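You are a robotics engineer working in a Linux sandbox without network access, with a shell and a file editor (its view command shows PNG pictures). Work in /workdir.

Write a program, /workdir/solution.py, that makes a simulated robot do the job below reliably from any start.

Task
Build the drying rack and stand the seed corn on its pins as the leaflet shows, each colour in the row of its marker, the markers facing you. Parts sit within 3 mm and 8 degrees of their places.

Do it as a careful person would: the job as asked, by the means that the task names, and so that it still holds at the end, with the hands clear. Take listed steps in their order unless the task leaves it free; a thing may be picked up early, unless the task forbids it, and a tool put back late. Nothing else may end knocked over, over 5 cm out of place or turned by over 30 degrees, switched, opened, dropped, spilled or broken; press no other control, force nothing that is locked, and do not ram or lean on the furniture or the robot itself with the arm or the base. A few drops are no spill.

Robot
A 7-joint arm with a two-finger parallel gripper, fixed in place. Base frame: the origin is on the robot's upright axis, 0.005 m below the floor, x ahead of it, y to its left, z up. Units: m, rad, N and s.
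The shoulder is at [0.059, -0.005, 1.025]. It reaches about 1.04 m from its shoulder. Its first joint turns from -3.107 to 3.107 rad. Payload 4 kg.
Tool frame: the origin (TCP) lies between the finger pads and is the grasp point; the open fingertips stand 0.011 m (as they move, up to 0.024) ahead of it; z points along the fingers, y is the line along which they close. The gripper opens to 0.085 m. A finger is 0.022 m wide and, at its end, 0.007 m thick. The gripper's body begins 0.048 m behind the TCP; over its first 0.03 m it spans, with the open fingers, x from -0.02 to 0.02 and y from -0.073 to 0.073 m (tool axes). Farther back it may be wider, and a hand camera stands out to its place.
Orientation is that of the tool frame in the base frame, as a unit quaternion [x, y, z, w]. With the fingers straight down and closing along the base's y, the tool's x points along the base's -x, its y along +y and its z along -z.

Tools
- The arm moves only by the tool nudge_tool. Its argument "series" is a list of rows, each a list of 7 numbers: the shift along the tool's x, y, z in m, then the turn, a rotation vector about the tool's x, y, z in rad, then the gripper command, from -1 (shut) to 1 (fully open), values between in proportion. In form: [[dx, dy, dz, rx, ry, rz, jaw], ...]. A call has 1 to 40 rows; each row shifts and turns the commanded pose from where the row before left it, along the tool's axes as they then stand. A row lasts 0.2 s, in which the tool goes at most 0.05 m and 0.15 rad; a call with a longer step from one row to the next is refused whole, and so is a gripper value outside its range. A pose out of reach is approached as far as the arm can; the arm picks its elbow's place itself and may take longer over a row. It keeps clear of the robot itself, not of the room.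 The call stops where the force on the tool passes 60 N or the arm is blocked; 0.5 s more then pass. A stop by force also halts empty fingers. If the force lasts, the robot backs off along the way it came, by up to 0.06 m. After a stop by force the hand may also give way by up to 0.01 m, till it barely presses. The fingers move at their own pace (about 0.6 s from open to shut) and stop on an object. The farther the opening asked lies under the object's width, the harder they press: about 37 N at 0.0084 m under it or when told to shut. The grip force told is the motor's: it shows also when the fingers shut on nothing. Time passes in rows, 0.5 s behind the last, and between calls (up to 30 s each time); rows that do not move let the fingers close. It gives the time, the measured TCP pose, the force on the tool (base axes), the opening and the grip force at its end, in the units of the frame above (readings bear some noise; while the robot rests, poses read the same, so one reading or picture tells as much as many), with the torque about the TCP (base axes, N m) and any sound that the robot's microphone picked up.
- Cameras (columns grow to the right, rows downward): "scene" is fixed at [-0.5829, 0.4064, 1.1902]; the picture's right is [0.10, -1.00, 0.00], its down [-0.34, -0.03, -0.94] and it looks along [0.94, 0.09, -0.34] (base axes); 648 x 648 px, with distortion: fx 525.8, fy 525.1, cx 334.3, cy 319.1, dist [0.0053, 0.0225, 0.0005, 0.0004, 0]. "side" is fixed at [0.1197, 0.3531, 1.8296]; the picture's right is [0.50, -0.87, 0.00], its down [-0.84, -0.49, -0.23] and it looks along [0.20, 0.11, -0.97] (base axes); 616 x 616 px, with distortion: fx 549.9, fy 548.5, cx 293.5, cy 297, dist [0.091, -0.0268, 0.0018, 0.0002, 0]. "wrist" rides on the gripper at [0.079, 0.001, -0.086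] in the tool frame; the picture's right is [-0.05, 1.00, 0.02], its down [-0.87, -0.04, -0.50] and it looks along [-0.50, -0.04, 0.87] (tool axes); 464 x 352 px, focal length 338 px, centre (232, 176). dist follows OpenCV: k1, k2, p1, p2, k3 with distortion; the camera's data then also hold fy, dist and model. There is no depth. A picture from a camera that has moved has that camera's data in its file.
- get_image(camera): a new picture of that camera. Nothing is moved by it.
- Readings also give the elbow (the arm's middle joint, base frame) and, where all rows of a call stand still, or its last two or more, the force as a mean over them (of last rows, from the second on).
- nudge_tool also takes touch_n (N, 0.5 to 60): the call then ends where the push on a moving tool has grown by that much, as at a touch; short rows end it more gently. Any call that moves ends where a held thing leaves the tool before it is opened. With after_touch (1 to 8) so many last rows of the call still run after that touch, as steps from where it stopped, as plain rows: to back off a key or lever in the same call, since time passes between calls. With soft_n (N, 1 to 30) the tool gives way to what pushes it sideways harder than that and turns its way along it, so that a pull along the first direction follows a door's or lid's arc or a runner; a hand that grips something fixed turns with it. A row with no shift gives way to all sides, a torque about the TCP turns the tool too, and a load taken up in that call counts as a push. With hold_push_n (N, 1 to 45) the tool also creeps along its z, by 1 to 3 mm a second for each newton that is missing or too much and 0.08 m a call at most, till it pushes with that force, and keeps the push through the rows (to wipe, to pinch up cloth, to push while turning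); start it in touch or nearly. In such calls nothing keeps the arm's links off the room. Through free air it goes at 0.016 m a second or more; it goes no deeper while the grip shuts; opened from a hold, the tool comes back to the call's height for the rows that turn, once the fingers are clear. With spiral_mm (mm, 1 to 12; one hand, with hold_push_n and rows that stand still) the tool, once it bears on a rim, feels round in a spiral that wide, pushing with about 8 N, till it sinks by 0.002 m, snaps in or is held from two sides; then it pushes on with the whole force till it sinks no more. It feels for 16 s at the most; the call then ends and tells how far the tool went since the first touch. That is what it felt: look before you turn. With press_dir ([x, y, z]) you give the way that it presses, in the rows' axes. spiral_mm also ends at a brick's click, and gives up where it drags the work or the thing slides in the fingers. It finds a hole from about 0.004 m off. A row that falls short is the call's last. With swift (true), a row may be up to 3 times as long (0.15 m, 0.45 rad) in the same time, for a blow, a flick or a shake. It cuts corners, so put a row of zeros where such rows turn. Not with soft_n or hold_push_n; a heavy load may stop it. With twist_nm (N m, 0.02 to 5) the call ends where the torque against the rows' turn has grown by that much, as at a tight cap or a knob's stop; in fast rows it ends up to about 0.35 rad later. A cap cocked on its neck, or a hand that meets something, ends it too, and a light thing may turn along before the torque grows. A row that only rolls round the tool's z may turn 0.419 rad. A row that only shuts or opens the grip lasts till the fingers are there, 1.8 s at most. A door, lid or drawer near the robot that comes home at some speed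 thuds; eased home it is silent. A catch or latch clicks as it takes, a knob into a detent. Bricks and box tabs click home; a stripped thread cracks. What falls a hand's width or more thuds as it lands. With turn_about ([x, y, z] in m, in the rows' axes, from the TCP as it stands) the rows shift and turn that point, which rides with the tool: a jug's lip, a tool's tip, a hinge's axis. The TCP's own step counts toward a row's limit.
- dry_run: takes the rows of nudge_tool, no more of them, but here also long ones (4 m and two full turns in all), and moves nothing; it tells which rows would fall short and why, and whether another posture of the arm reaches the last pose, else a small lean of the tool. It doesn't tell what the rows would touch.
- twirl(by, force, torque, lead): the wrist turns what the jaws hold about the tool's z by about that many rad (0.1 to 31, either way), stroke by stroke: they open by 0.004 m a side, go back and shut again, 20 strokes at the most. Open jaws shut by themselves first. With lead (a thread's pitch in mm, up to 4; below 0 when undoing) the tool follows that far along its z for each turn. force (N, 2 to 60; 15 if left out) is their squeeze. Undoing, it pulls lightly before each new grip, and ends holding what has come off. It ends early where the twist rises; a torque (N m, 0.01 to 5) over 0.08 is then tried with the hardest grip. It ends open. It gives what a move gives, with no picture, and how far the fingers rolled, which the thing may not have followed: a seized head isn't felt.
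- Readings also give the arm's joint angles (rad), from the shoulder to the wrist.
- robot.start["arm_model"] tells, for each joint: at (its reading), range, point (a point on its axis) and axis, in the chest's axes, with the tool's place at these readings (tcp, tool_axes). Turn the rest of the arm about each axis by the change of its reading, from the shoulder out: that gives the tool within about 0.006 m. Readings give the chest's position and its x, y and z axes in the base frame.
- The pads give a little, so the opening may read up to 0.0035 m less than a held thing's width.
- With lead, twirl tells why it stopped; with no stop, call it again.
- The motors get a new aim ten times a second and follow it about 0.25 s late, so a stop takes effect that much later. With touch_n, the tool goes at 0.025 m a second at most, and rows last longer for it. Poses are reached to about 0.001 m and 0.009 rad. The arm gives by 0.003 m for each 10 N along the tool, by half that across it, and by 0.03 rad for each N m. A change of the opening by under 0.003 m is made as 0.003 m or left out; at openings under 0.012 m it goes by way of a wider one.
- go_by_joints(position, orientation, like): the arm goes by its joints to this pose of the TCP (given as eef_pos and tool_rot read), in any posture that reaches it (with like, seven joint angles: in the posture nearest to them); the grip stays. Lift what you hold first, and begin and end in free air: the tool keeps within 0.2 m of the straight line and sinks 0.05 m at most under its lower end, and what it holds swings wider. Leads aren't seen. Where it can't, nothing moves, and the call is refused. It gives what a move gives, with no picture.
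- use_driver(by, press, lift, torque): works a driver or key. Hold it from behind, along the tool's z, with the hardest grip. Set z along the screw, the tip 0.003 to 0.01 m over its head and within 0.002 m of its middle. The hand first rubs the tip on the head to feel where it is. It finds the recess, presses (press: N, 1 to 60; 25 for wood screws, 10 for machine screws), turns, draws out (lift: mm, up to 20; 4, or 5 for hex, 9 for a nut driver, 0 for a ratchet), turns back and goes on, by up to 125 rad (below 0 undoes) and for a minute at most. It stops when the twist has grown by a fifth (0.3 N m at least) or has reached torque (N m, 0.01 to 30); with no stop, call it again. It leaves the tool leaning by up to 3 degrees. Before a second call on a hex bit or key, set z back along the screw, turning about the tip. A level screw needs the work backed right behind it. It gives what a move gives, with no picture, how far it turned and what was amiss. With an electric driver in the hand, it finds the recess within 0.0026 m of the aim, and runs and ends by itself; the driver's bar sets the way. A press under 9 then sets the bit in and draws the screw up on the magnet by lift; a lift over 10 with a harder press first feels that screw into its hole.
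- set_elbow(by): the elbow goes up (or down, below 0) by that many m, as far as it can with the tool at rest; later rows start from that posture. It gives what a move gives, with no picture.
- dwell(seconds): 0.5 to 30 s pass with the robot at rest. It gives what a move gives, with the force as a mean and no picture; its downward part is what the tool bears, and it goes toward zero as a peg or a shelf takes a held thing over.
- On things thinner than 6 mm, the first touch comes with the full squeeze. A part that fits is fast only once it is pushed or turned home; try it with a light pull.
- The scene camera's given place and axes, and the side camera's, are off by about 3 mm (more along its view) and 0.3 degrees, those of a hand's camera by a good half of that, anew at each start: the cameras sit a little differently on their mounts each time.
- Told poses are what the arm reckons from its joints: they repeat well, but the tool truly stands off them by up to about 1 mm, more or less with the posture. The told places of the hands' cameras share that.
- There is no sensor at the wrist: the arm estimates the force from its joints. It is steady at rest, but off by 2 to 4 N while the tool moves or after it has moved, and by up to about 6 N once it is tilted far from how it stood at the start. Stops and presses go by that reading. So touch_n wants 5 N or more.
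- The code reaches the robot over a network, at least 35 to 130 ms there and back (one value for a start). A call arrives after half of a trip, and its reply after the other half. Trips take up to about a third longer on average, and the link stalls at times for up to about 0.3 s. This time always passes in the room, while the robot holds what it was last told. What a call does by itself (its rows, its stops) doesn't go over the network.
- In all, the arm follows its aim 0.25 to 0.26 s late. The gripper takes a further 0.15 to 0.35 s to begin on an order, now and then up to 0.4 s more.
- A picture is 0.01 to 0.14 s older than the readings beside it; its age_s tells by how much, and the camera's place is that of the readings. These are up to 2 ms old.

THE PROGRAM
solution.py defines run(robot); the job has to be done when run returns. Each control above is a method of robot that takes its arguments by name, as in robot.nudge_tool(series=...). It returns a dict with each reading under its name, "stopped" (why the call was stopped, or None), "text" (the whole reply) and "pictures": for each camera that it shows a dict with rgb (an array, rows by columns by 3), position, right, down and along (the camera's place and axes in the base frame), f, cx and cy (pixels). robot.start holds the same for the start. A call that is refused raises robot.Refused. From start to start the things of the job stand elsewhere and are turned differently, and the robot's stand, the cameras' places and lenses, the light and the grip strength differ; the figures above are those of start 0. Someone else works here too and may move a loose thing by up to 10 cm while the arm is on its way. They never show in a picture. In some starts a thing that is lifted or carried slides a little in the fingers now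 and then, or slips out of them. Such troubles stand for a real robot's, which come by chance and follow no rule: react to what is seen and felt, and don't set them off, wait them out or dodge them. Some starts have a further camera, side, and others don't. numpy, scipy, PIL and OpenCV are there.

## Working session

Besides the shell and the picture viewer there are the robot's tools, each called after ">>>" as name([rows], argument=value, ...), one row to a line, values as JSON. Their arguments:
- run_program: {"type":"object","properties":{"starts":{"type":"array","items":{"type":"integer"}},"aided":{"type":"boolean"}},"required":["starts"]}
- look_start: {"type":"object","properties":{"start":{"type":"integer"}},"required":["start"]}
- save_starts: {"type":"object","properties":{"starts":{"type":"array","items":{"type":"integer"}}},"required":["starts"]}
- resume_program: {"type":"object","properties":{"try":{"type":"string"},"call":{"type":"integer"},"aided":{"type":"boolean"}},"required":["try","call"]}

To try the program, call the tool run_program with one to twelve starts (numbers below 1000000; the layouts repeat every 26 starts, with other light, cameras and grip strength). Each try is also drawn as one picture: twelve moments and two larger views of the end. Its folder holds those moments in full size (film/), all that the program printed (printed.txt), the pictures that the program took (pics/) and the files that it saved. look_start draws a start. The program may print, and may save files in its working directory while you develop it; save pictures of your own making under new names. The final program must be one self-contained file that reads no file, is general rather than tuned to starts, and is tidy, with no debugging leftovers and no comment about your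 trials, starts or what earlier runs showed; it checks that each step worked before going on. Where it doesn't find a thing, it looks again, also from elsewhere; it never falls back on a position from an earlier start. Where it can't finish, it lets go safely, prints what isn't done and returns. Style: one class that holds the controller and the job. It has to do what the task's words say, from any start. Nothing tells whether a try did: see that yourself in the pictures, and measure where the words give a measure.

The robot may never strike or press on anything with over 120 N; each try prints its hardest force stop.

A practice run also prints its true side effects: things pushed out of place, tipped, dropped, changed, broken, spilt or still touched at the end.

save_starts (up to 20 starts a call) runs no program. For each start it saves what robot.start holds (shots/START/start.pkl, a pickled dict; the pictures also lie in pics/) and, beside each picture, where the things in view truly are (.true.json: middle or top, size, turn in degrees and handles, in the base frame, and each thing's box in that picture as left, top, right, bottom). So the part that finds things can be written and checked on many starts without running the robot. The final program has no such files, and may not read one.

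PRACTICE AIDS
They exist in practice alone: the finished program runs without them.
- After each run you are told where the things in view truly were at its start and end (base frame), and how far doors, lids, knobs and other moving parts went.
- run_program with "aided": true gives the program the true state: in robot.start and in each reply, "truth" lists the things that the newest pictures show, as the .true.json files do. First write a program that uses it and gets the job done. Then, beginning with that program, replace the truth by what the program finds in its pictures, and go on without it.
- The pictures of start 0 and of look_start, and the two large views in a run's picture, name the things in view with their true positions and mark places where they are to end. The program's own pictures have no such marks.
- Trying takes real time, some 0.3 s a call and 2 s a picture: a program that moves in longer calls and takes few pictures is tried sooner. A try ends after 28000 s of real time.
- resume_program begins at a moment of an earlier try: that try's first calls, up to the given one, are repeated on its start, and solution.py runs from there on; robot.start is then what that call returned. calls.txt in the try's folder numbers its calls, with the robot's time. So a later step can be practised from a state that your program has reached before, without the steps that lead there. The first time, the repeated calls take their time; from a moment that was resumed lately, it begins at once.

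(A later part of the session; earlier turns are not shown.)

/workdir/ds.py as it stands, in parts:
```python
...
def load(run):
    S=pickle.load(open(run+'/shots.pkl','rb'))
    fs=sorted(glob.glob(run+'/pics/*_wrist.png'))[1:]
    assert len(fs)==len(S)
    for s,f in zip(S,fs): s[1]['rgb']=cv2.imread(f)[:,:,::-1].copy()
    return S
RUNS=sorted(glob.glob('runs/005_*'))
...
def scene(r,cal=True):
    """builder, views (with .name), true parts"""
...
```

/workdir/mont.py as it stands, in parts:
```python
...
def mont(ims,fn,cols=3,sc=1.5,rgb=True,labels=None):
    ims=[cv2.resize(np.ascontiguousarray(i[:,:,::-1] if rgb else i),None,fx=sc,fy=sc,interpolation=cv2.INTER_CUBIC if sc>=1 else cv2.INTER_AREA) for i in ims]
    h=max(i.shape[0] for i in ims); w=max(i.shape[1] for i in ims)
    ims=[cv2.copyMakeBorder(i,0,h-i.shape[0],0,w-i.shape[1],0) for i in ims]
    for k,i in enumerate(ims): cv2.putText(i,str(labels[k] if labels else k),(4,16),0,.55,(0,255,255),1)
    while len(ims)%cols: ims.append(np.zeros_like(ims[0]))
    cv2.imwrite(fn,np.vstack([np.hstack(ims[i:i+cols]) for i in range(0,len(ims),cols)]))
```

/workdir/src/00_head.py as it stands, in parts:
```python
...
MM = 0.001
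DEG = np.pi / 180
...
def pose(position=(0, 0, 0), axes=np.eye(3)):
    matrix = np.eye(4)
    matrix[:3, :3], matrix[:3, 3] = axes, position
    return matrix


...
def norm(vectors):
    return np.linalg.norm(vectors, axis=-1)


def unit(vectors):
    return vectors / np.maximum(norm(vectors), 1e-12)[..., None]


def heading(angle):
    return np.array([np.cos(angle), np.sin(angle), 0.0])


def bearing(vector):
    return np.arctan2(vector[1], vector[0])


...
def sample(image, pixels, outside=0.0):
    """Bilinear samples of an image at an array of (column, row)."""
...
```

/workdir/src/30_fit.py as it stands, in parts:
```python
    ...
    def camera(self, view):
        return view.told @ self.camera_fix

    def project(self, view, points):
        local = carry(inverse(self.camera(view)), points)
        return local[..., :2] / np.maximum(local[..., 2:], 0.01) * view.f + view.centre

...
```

```bash
cd /workdir; cat src/30_fit.py; cat dev.py exp0.py ds.py mk.py mont.py tr.py
```

```text
    # ------------------------------------------------------------------ pictures and fitting

    def make_view(self, picture, tool, opening):
        told = pose(picture["position"], np.column_stack([picture[k] for k in ("right", "down", "along")]))
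        rgb = cv2.GaussianBlur(np.asarray(picture["rgb"], np.float32), (0, 0), 0.6)
        view = SimpleNamespace(rgb=rgb, told=told, tool=tool, opening=opening, f=picture["f"],
                               centre=np.array([picture["cx"], picture["cy"]]) - 0.5, maps={})
        view.free = np.ones(rgb.shape[:2], np.float32)
        for box in self.hand_boxes(opening)[:-3]:
            pixels = self.project(view, carry(tool, corners(box + [[-3 * MM], [3 * MM]])))
            cv2.fillConvexPoly(view.free, cv2.convexHull(pixels.round().astype(np.int32)), 0.0)
        return view

    def camera(self, view):
        return view.told @ self.camera_fix

    def project(self, view, points):
        local = carry(inverse(self.camera(view)), points)
        return local[..., :2] / np.maximum(local[..., 2:], 0.01) * view.f + view.centre

    def on_plane(self, view, pixels, height):
        """Where the rays through pixels meet a level plane."""
        camera = self.camera(view)
        flat = (np.asarray(pixels, float) - view.centre) / view.f
        rays = flat @ camera[:3, :2].T + camera[:3, 2]
        return camera[:3, 3] + rays * (height - camera[2, 3]) / np.minimum(rays[..., 2:], -1e-3)

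    def outline(self, part, view, others):
        """Points and directions on those edges of a part that the view can show."""
        shape, eye = self.shapes[part.kind], self.camera(view)[:3, 3]
        own_eye = carry(inverse(part.pose), eye)
        step = 4 * norm(self.middle(part) - eye) / view.f
        segments = [shape.edges]
        for body in shape.bodies:
            body = body.reshape(-1, 3)
            pixels = self.project(view, carry(part.pose, body)).astype(np.float32)
            segments.append(np.array(ring(body[cv2.convexHull(pixels, returnPoints=False)[:, 0]])))
        points, along = spread(np.concatenate(segments), step)
        keep = ~hidden(points, own_eye, shape.boxes)
        points, along = carry(part.pose, points[keep]), along[keep] @ part.pose[:3, :3].T
        for other in others:
            if other is not part and len(points):
                into = inverse(other.pose)
                keep = ~hidden(carry(into, points + MM * Z), carry(into, eye), self.shapes[other.kind].solids)
                points, along = points[keep], along[keep]
        return points, along

    def cross_cuts(self, view, points, along, reach, masked=True):
        """Short cuts through the picture across edge points: their pixels, and the pixels that
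        each point moves along its cut for a metre of shift."""
        pixels = self.project(view, points)
        tangent = unit(self.project(view, points + 1e-4 * along) - pixels)
        normal = tangent[:, ::-1] * (1, -1)
        free = view.free if masked else np.ones_like(view.free)
        keep = sample(free, pixels[:, None] + np.array([-3, 0, 3])[:, None] * normal[:, None]).min(1) > 0.99
        points, pixels, tangent, normal = points[keep], pixels[keep], tangent[keep], normal[keep]
        moved = self.project(view, points[:, None] + 1e-5 * np.eye(3)) - pixels[:, None]
        cuts = pixels[:, None] + np.arange(-reach, reach + 0.1, 0.5)[:, None] * normal[:, None]
        valid = ndimage.minimum_filter1d(sample(free, cuts), 7, axis=1) > 0.99
        return SimpleNamespace(points=points, cuts=cuts, tangent=tangent, normal=normal, pixels=pixels,
                               valid=valid, gain=(moved * normal[:, None]).sum(-1) / 1e-5)

    @staticmethod
    def edge_strength(view, cut):
        """How much each place on the cuts looks like an edge, from 0 to 1."""
        colour = sum(sample(view.rgb, cut.cuts + k * cut.tangent[:, None]) for k in (-1.5, 0, 1.5)) / 3
        slope = norm(np.gradient(np.sqrt(colour + 12), 0.5, axis=1))
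        return slope ** 2 / (slope ** 2 + 0.4 ** 2) * cut.valid

    @staticmethod
    def solve_edges(jacobian, strength, sigma, start=None, widest=3.0, offset=0.0):
        """The change of the unknowns that lays the edge points on the picture's edges.

        Each point is drawn softly to the peaks on its cut, through a narrowing window. Gives the
        change, each point's support and the unknowns' covariance."""
        half = strength.shape[1] // 2
        left, mid, right = strength[:, :-2], strength[:, 1:-1], strength[:, 2:]
        peaks = mid * ((mid > left) & (mid >= right) & (left > 0) & (right > 0))
        places = (np.arange(1 - half, half) + (right - left) / np.maximum(4 * mid - 2 * left - 2 * right, 1e-9)) / 2
        best = np.argsort(-peaks, axis=1)[:, :5]
        peaks, places = np.take_along_axis(peaks, best, 1), np.take_along_axis(places, best, 1)
        places = np.where(peaks > 0, places, 0)
        change = np.zeros(len(sigma)) if start is None else start / sigma
        scaled = jacobian * sigma
        for window in [*np.geomspace(widest, 0.7, 6), 0.7, 0.7]:
            pull = peaks ** 2 * np.exp(-0.5 * ((places - (scaled @ change)[:, None]) / window) ** 2)
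            total = pull.sum(1)
            weight = total / (total + 0.05)
            aim = (pull * places).sum(1) / np.maximum(total, 1e-12)
            normal = (scaled.T * weight) @ scaled + np.eye(len(sigma))
            change = np.linalg.solve(normal, (scaled.T * weight) @ aim - offset / sigma)
        return change * sigma, weight, np.linalg.inv(normal) * np.outer(sigma, sigma)

    @staticmethod
    def search_edges(jacobian, strength, sigma):
        """A wide random search for the change of the unknowns that meets the most edges."""
        random = np.random.default_rng(0)
        some = random.permutation(len(strength))[:350]
        jacobian, strength = jacobian[some] * sigma, ndimage.gaussian_filter1d(strength[some], 1.5, axis=1)
        strength[:, [0, -1]] = 0
        half, rows = strength.shape[1] // 2, np.arange(len(some))
        best = np.zeros((1, len(sigma)))
        for width in (1.2, 0.5, 0.25, 0.1):
            tries = best[random.integers(len(best), size=1500)] + width * random.normal(size=(1500, len(sigma)))
            tries = np.vstack([best, tries])
            places = np.clip(np.rint(2 * tries @ jacobian.T).astype(int) + half, 0, 2 * half)
            score = strength[rows, places].mean(1) - 0.003 * (tries ** 2).sum(1)
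            best = tries[np.argsort(-score)[:20]]
        return best[0] * sigma

    def evidence(self, part, view, others, reach):
        """The cuts across a part's outline in a view, with their edge strengths."""
        points, along = self.outline(part, view, others)
        if len(points) < 4:
            return None
        cut = self.cross_cuts(view, points, along, reach)
        if len(cut.points) < 4:
            return None
        cut.strength, cut.view = self.edge_strength(view, cut), view
        return cut

    def fit(self, part, views, shift, tilt, axes=np.eye(3), pivot=None):
        """Moves a part's pose till its edges lie on those in the views.

        shift (mm) and tilt (degrees) tell how far it may be off, along and about the given axes.
        Gives the share of the outline that the views bear out."""
        sigma = np.concatenate([np.broadcast_to(shift, 3) * MM, np.broadcast_to(tilt, 3) * DEG])
        others = [p for p in self.parts if norm(self.middle(p) - self.middle(part)) < 0.35]
        pivot = self.middle(part) if pivot is None else pivot
        size = norm(self.skin(part) - pivot).max()
        zoom = max(view.f / norm(self.camera(view)[:3, 3] - pivot) for view in views)
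        wide = int(np.clip(2.5 * zoom * np.hypot(sigma[:3].max(), sigma[3:].max() * size), 5, 45))
        total, support = np.zeros(6), 0.0
        for stage, reach in enumerate((wide, 5, 4)):
            cuts = [c for c in (self.evidence(part, view, others, reach) for view in views) if c]
            if not cuts:
                return 0.0
            jacobian = np.vstack([np.hstack([c.gain @ axes, np.cross(c.points - pivot, c.gain) @ axes]) for c in cuts])
            strength = np.vstack([c.strength for c in cuts])
            start = self.search_edges(jacobian, strength, sigma) if stage == 0 else None
            change, weight, _ = self.solve_edges(jacobian, strength, sigma, start, 1.5, total)
            total, support = total + change, weight.mean()
            part.pose = pose(pivot + axes @ change[:3], turn(axes @ change[3:])) @ shifted(part.pose, -pivot)
            pivot = pivot + axes @ change[:3]
        return support

    def finger_evidence(self, view, reach):
        tip, segments = finger_tip(view.opening), []
        for side in (-1, 1):
            inner, outer = side * view.opening / 2, side * (view.opening / 2 + 0.0072)
            path = [(-0.0106, inner, tip - 0.03), (-0.0106, inner, tip), (0.0091, inner, tip),
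                    (0.0091, outer, tip), (0.0091, outer, tip - 0.008)]
            segments += list(zip(path, path[1:]))
        segments = np.array([[0.9, 0.1], [0.1, 0.9]]) @ np.array(segments)
        cut = self.cross_cuts(view, *spread(carry(view.tool, segments), 1.5 * MM), reach, masked=False)
        cut.strength, cut.view = self.edge_strength(view, cut), view
        return cut

    def calibrate(self, base, views):
        """Finds the base's pose, the kit's size and the camera's true seat on the hand together,
        from the edges of the base and of the fingers. Each view may stand a little off as well."""
        sigma = np.array([0.01] * 3 + [1e-5, 1e-5, 0.03, 0.02] + [0.003] * 3 + [0.004] * 3 + [0.0003] * 3 * len(views))
        for reach, widest in ((12, 6), (6, 2), (4, 1.2), (4, 1)):
            blocks, strengths = [], []
            for number, view in enumerate(views):
                camera = self.camera(view)
                on_base = self.evidence(base, view, self.parts, reach)
                for cut in filter(None, (on_base, self.finger_evidence(view, reach))):
                    block = np.zeros((len(cut.points), len(sigma)))
                    block[:, 7:10] = -cut.gain @ camera[:3, :3]
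                    block[:, 10:13] = -np.cross(cut.points - camera[:3, 3], cut.gain) @ camera[:3, :3]
                    if cut is on_base:
                        arm = cut.points - base.pose[:3, 3]
                        block[:, :7] = np.column_stack([cut.gain, np.cross(arm, cut.gain), (arm * cut.gain).sum(1)])
                        block[:, 13 + 3 * number:16 + 3 * number] = cut.gain
                    blocks.append(block)
                    strengths.append(cut.strength)
            change, weight, _ = self.solve_edges(np.vstack(blocks), np.vstack(strengths), sigma, widest=widest)
            base.pose = pose(base.pose[:3, 3] + change[:3], turn(change[3:6]) @ base.pose[:3, :3])
            self.set_scale(self.scale * (1 + change[6]))
            self.camera_fix = self.camera_fix @ pose(change[7:10], turn(change[10:13]))
        return weight.mean()

# ---- development wrapper (never part of the final file)
import pickle as _pk, copy as _cp, time as _tm, traceback as _tb, sys as _sys
np.set_printoptions(precision=2, suppress=True, linewidth=220)
_LOG = open("log.txt", "w", buffering=1)
def P(T):
    return "[%.1f %.1f %.1f | yaw %.2f tilt %.2f]" % (*(T[:3, 3] * 1e3), bearing(T[:3, 0]) / DEG, np.arccos(np.clip(T[2, 2], -1, 1)) / DEG)
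class Spy:
    def __init__(s, r):
        s._r = r; s.start = dict(r.start); s.Refused = r.Refused; s.n = 0; s.truth = None; s.t = 0
        s.start.setdefault("arm_model", {'point': [[0.06, 0.0, -0.1284], [0.0587, -0.0052, 0.0], [0.117, -0.026, 0.2012], [0.1736, -0.0353, 0.4037], [0.3226, 0.0839, 0.3196], [0.3998, 0.142, 0.2762], [0.3999, 0.1424, 0.1087]], 'tcp': [0.4001, 0.1426, -0.0333]})
    def __getattr__(s, name):
        def f(**k):
            o = getattr(s._r, name)(**k); s.n += 1; s.t = o.get("time", s.t)
            if name == "get_image": s.truth = o.get("truth")
            extra = [l for l in o["text"].split("\n") if l.split(":")[0] not in ("time", "eef_pos", "tool_rot", "ft_force", "torque", "gripper_width", "gripper_force", "joint angles", "elbow", "joints allow a turn about the tool's z of", "chest position", "chest axes", "taken", "every row is in reach")]
            extra = [l for l in extra if "mean" not in l]
            if extra: L("   >>", name, {a: b for a, b in k.items() if a != "series"}, " / ".join(extra)[:260])
            return o
        return f
def L(*a): print("%d %.0fs" % (SPY.n, SPY.t), *a, file=_LOG)
class Dev(RackBuilder):
    def __init__(s, robot):
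        s.meta = []; s.snaps = []
        super().__init__(robot)
    def make_view(s, picture, tool, opening):
        v = super().make_view(picture, tool, opening); v.id = len(s.meta)
        s.meta.append(({k: x for k, x in picture.items() if k != "rgb"}, tool, opening, SPY.truth, SPY.n)); return v
    def true_of(s, part):
        T = [t for t in SPY.truth or [] if part.kind in t["name"]]
        if not T: return ""
        t = min(T, key=lambda t: norm(t["centre"] - s.middle(part))); d = (s.middle(part) - t["centre"]) * 1e3
        return "TRUE d%s yaw %s tilt %s" % (d.round(1), t["yaw"], t["tilt"]) if norm(d) < 30 else ""
    def fit(s, part, views, *a, **k):
        before = part.pose.copy(); r = super().fit(part, views, *a, **k)
        s.snaps.append(dict(n=SPY.n, kind=part.kind, colour=part.colour, before=before, after=part.pose.copy(), views=[v.id for v in views], a=a, k=k, parts=[_cp.copy(p) for p in s.parts if p is not part], fix=s.camera_fix, scale=s.scale))
        L("  fit#%d" % (len(s.snaps) - 1), _sys._getframe(1).f_code.co_name, part.kind, part.colour or "", "v", [v.id for v in views][-3:], "sup %.2f" % r, P(part.pose), "d", ((part.pose - before)[:3, 3] * 1e3).round(1), (turn_of(part.pose @ inverse(before)) / DEG).round(1), s.true_of(part))
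        return r
    def st(s, name, goal=None):
        goal = s.aim if goal is None else goal
        L(name, "err(tool)", ((inverse(goal) @ s.tool)[:3, 3] * 1e3).round(1), (turn_of(inverse(goal) @ s.tool) * 1e3).round(), "F", s.force, "T", s.reading["torque"], "w", s.opening, s.reading["gripper_force"])
    def dump(s):
        _pk.dump((s.meta, s.snaps), open("rec.pkl", "wb"))
def run(robot):
    global SPY
    SPY = Spy(robot); b = Dev(SPY); t0 = _tm.time(); c0 = _tm.process_time()
    try: main(b)
    except Exception: L(_tb.format_exc()); print(_tb.format_exc()[-500:])
    finally: b.dump(); L("real %.0f cpu %.0f" % (_tm.time() - t0, _tm.process_time() - c0))
def main(b): b.run()
def from_truth(b, T):
    for t in T:
        kind = [k for k in ("base", "side", "rail", "marker", "ear") if k in t["name"]][0]
        col = ([c for c in COLOURS if t["name"].startswith(c)] + [None])[0]
        if kind == "base": b.set_scale(t["size"][0] / .32)
        R = turn(Z * (t["yaw"] + (90 if kind == "side" else 0)) * DEG)
        b.parts.append(b.new_part(kind, pose(np.array(t["centre"]) - b.shapes[kind].middle[2] * Z, R), col))
def prep(b):
    from_truth(b, b.robot.start["truth"])
    base = b.parts[0]; B = b.middle(base); az = bearing(B - b.shoulder)
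    V = []
    b.move(b.viewpoint(B, .4, az)); V.append(b.look()); L(b.joints, b.posture(b.tool))
    for h, y in ((.22, -2.2), (.15, -.8), (.22, .8), (.15, 2.2)):
        b.move(pose(B + h * Z, tool_axes(az + y))); V.append(b.look()); L(b.joints, b.posture(b.tool))
    b.move(b.viewpoint(B, .35, az + 1.5, .2)); V.append(b.look()); L(b.joints, b.posture(b.tool))
    L("cal", b.calibrate(base, V), b.scale, b.camera_fix[:3, 3] * 1e3, P(base.pose), b.true_of(base))
    return base, B, az
def hop(b, goal, z=.97):
    up = b.aim.copy(); up[2, 3] = max(z, up[2, 3]); b.move(up)
    g = goal.copy(); g[2, 3] = max(z, g[2, 3]); b.move(g); b.move(goal)
import pickle,glob,cv2,numpy as np,os
from core import *
from mont import mont
np.set_printoptions(precision=2,suppress=True,linewidth=200)
def load(run):
    S=pickle.load(open(run+'/shots.pkl','rb'))
    fs=sorted(glob.glob(run+'/pics/*_wrist.png'))[1:]
    assert len(fs)==len(S)
    for s,f in zip(S,fs): s[1]['rgb']=cv2.imread(f)[:,:,::-1].copy()
    return S
RUNS=sorted(glob.glob('runs/005_*'))
class Fake:
    def __init__(s): s.start=pickle.load(open('/workdir/shots/0/start.pkl','rb'))
    def get_image(s,camera): return s.start
def mkb(): return RackBuilder(Fake())
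def kind_of(t): return [k for k in ("base", "side", "rail", "marker", "ear") if k in t["name"]][0]
def col_of(t): return ([c for c in COLOURS if t["name"].startswith(c)] + [None])[0]
def true_part(b,t):
    kind=kind_of(t); R = turn(Z * (t["yaw"] + (90 if kind == "side" else 0)) * DEG)
    p=b.new_part(kind, pose(np.array(t["centre"]) - b.shapes[kind].middle[2] * Z, R), col_of(t)); p.tilt=t['tilt']; p.centre=np.array(t['centre']); return p
def scene(r,cal=True):
    """builder, views (with .name), true parts"""
    S=load(r); b=mkb(); V=[]
    for n,p,o,t in S:
        v=b.make_view(p,pose(o['eef_pos'],Rotation.from_quat(o['tool_rot']).as_matrix()),o['gripper_width']); v.name=n; v.id=len(V); V.append(v)
    b.mount=inverse(V[0].tool)@V[0].told
    T=[]
    for s in S:
        for t in s[3]:
            if not any(u['name']==t['name'] and norm(np.subtract(u['centre'],t['centre']))<.015 for u in T): T.append(t)
    T.sort(key=lambda t:'base' not in t['name'])
    b.set_scale(T[0]['size'][0]/.32); P=[true_part(b,t) for t in T]
    if cal: b.calibrate(P[0],[v for v in V if v.name in('cal','survey')])
    return b,V,P
def draw(b,v,parts,sc=2,col=(0,255,0),crop=None):
    im=cv2.resize(v.rgb,None,fx=sc,fy=sc,interpolation=cv2.INTER_CUBIC).clip(0,255).astype('u1')
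    for p in parts:
        pts,_=b.outline(p,v,[])
        for u in (b.project(v,pts)+.5)*sc-.5: cv2.circle(im,tuple(np.clip(u,-9,9999).round().astype(int).tolist()),1 if sc>1.5 else 0,col,-1)
    if crop:
        c=(b.project(v,b.middle(parts[0]))*sc); im=cv2.getRectSubPix(im,(crop,crop),tuple(map(float,c)))
    return im
import glob,sys
def source(): return ''.join(open(f).read() for f in sorted(glob.glob('/workdir/src/*.py')))
if __name__=='__main__':
    s=source(); open('/workdir/core.py','w').write(s)
    if len(sys.argv)>1:
        if sys.argv[1]!='final':
            for f in sys.argv[1:]: s+='\n\n'+open(f).read()
        open('/workdir/solution.py','w').write(s)
import cv2,numpy as np
def mont(ims,fn,cols=3,sc=1.5,rgb=True,labels=None):
    ims=[cv2.resize(np.ascontiguousarray(i[:,:,::-1] if rgb else i),None,fx=sc,fy=sc,interpolation=cv2.INTER_CUBIC if sc>=1 else cv2.INTER_AREA) for i in ims]
    h=max(i.shape[0] for i in ims); w=max(i.shape[1] for i in ims)
    ims=[cv2.copyMakeBorder(i,0,h-i.shape[0],0,w-i.shape[1],0) for i in ims]
    for k,i in enumerate(ims): cv2.putText(i,str(labels[k] if labels else k),(4,16),0,.55,(0,255,255),1)
    while len(ims)%cols: ims.append(np.zeros_like(ims[0]))
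    cv2.imwrite(fn,np.vstack([np.hstack(ims[i:i+cols]) for i in range(0,len(ims),cols)]))
import json,glob
def truth(s):
    T={}
    for f in glob.glob(f'shots/{s}/pics/*.true.json'):
        for t in json.load(open(f))['things']:
            T[(t['name'],tuple(t['centre']))]=t
    return sorted(T.values(),key=lambda t:t['name'])
```

View /workdir/start0/pics/000_scene.png

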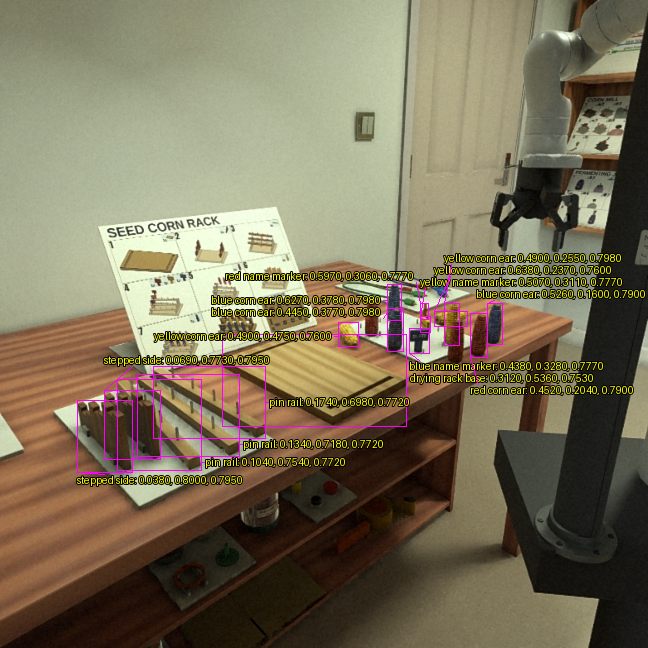

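```bash
cd /workdir; export OMP_NUM_THREADS=1; python3 mk.py; cat > t.py <<'E'
from ds import *
b,V,P=scene(RUNS[3])
print([v.name for v in V])
mont([v.rgb.astype('u1') for v in V[:16]],'v/a.png',4,1)
E
python3 t.py; ls runs; du -sh runs shots
```

```text
['first', 'survey', 'survey', 'survey', 'survey', 'survey', 'survey', 'survey', 'survey', 'survey', 'survey', 'survey', 'survey', 'leaf', 'leaf', 'cal', 'cal', 'cal', 'cal', 'cal', 'cal', 'cal', 'cal', 'cal', 'f', 'f', 'f', 'f', 'f', 'f', 'f']
003_start0
004_start0
005_start26
005_start27
005_start28
005_start29
005_start30
005_start31
005_start32
005_start33
005_start34
005_start35
005_start36
005_start38
006_start4
191M	runs
108M	shots
```

View /workdir/v/a.png

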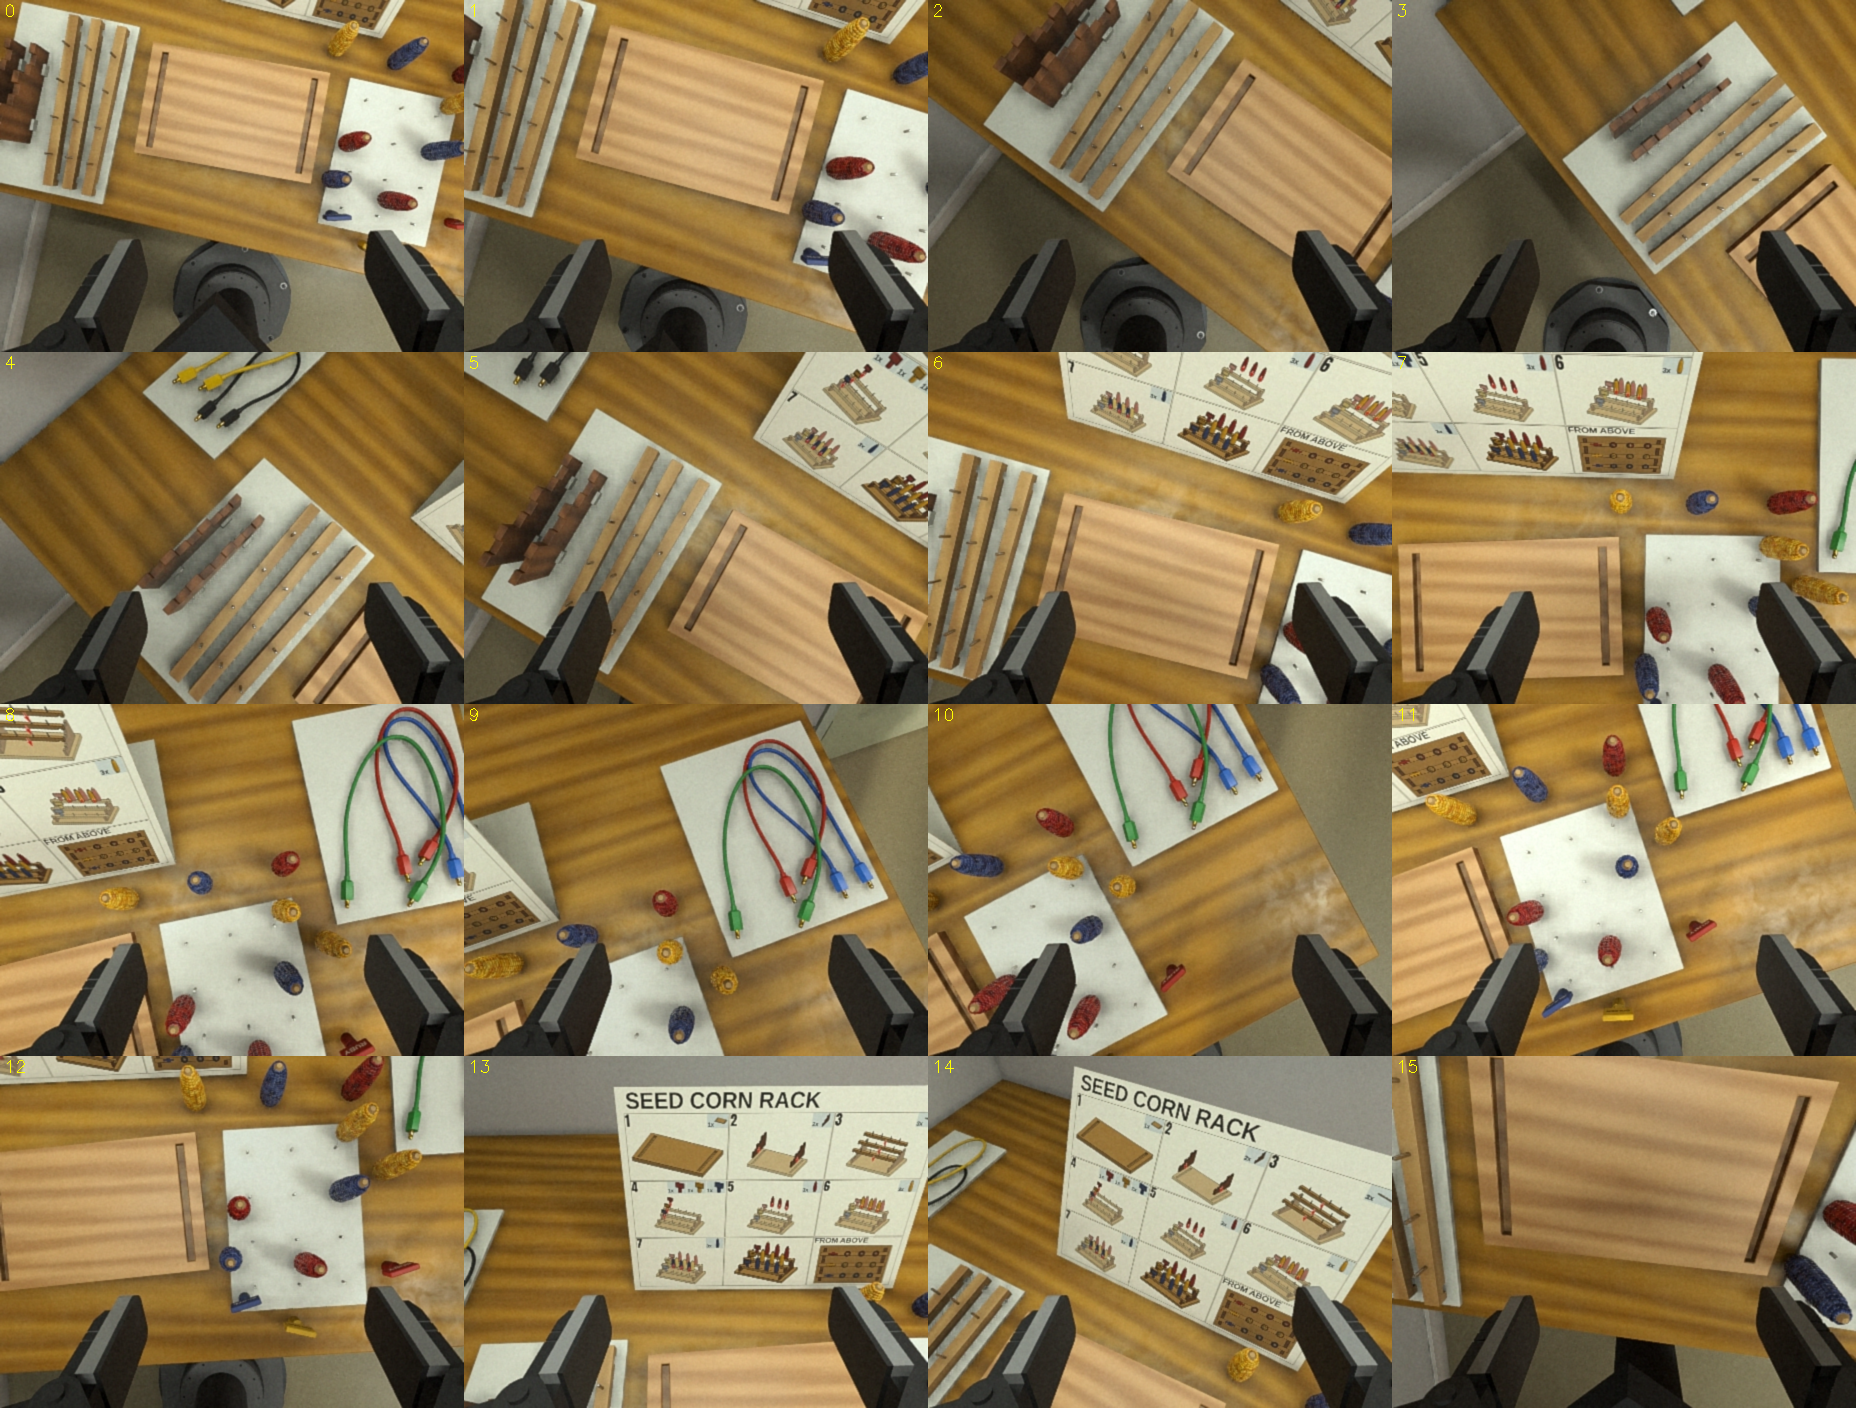

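```bash
cd /workdir; export OMP_NUM_THREADS=1; cat > t.py <<'E'
from ds import *
b,V,P=scene(RUNS[3])
def tri(obs):
    A=np.zeros((3,3));y=np.zeros(3)
    for i,u in obs:
        v=V[i];C=b.camera(v);r=unit(C[:3,:3]@np.r_[(np.array(u)/2-.25-v.centre)/v.f,1]);M=np.eye(3)-np.outer(r,r);A+=M;y+=M@C[:3,3]
    p=np.linalg.solve(A,y); print(p*1e3,[ (b.project(V[i],p)-np.array(u)/2+.25).round(1) for i,u in obs]); return p
TL=tri([(13,(301,62)),(14,(293,21))]);BL=tri([(13,(343,466)),(14,(259,398)),(6,(280,133))]);BR=tri([(13,(856,464)),(14,(739,629)),(6,(834,301))])
print(norm(TL-BL),norm(BR-BL),unit(TL-BL)@unit(BR-BL),np.arcsin(unit(TL-BL)[2])/DEG,P[0].pose[2,3],bearing(BR-BL)/DEG,bearing(P[0].pose[:3,0])/DEG)
x=unit(BR-BL);y=unit(TL-BL)
ims=[]
for i in (13,14,7):
    g=np.mgrid[340:-20:-.5,-20:440:.5]*MM
    ims.append(sample(V[i].rgb,b.project(V[i],BL+g[0][...,None]*y+g[1][...,None]*x)).astype('u1'))
ims.append(cv2.resize(V[9].rgb,None,fx=2,fy=2).astype('u1'))
mont(ims,'v/a.png',2,1)
ims=[]
for r in RUNS:
    S=load(r); ims.append(S[13][1]['rgb'])
mont(ims,'v/b.png',4,1)
E
python3 t.py
```

```text
[ 598.62  791.79 1005.41] [array([-0.1, -0.7]), array([0. , 0.6])]
[472.97 709.17 745.76] [array([-0.2,  0.1]), array([-0.7,  0.1]), array([ 0.9, -0.5])]
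[705.73 358.88 742.66] [array([-0.3, -0.6]), array([0. , 0.6]), array([-0.2,  0.2])]
0.30005591159112444 0.42058707474494506 -0.003944492192015329 59.92127373792865 0.7397814101654276 -56.39704170180522 -53.082750565388004
```

View /workdir/v/a.png

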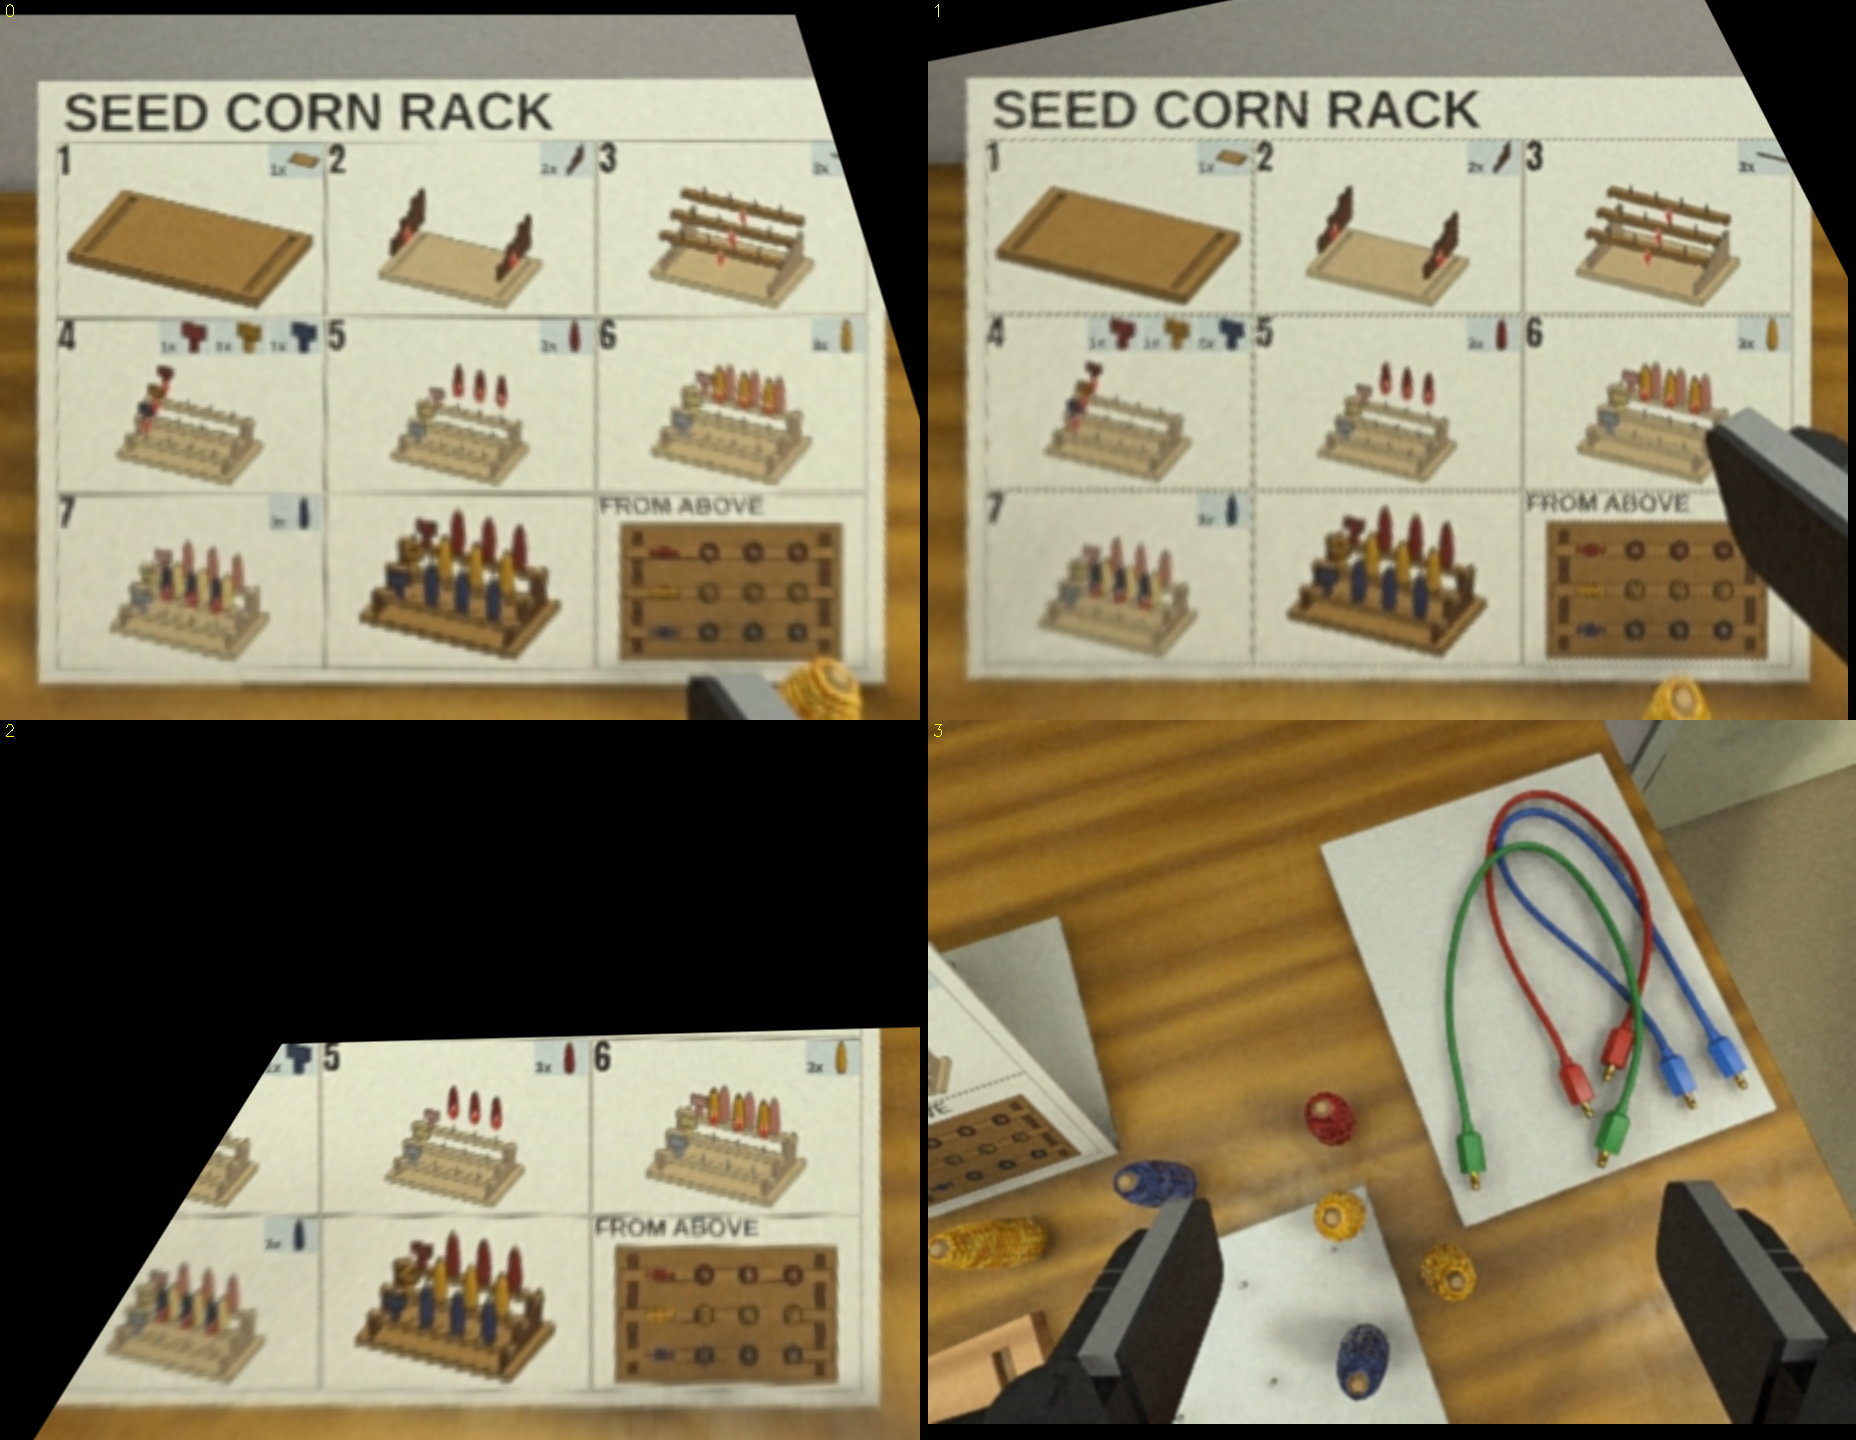

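View /workdir/v/b.png

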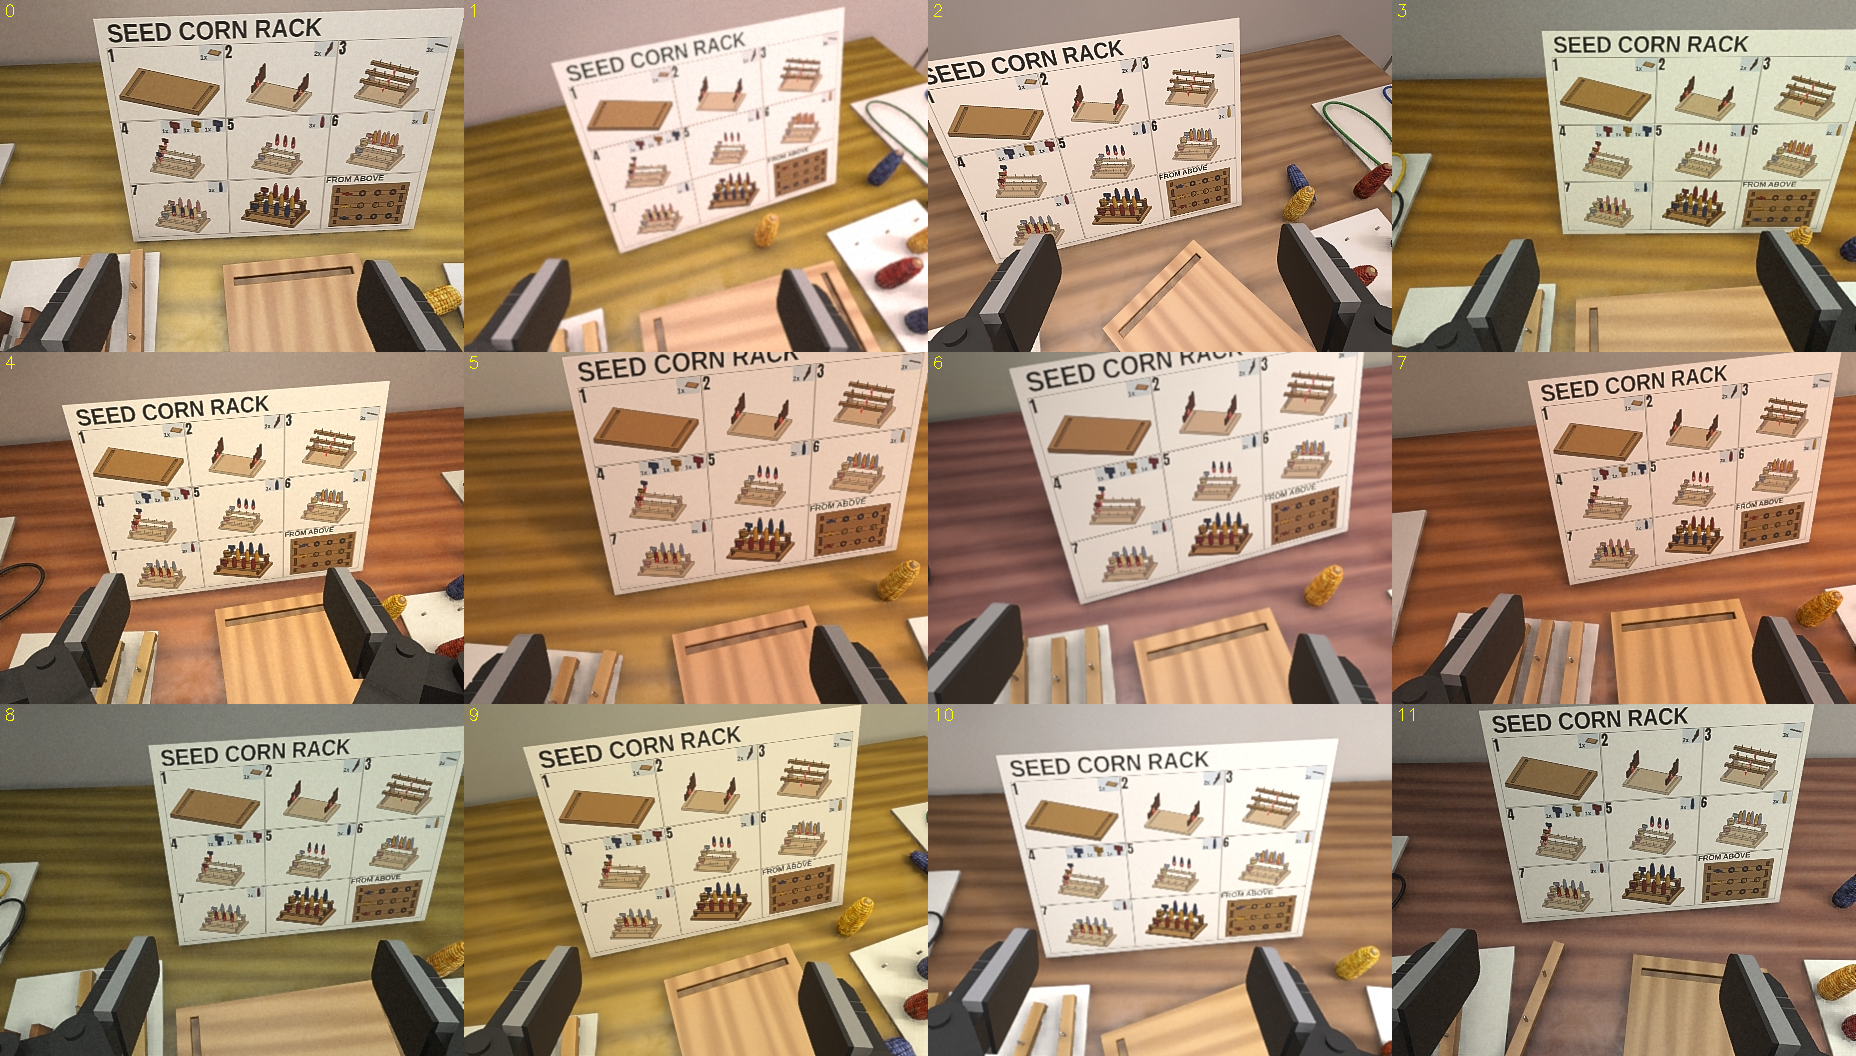

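```bash
cd /workdir; export OMP_NUM_THREADS=1
cat > t.py <<'E'
from ds import *
ims=[]
import pickle
for r in RUNS:
    b,V,P=scene(r); B=P[0].pose[:3,3]; az=bearing(B-b.shoulder)
    g=np.mgrid[330:-300:-1.5,-450:450:1.5]*MM
    pts=B+g[0][...,None]*heading(az)+g[1][...,None]*heading(az-np.pi/2)+.008*Z
    st=[]
    for v in V[:13]:
        u=b.project(v,pts); c=sample(v.rgb,u); c[sample(v.free,u)<.99]=np.nan; st.append(c)
    st=np.sort(np.array(st),0); n=(~np.isnan(st)).sum(0); m=np.take_along_axis(st,np.maximum(n-1,0)[None]//2,0)[0]
    im=np.nan_to_num(m).astype('u1'); cv2.circle(im,(300,220),int(188.7*b.scale/1.5),(0,255,0),1); ims.append(im)
mont(ims,'v/a.png',3,1,labels=[r[-2:] for r in RUNS])
E
python3 t.py
```

```text
(no output)
```

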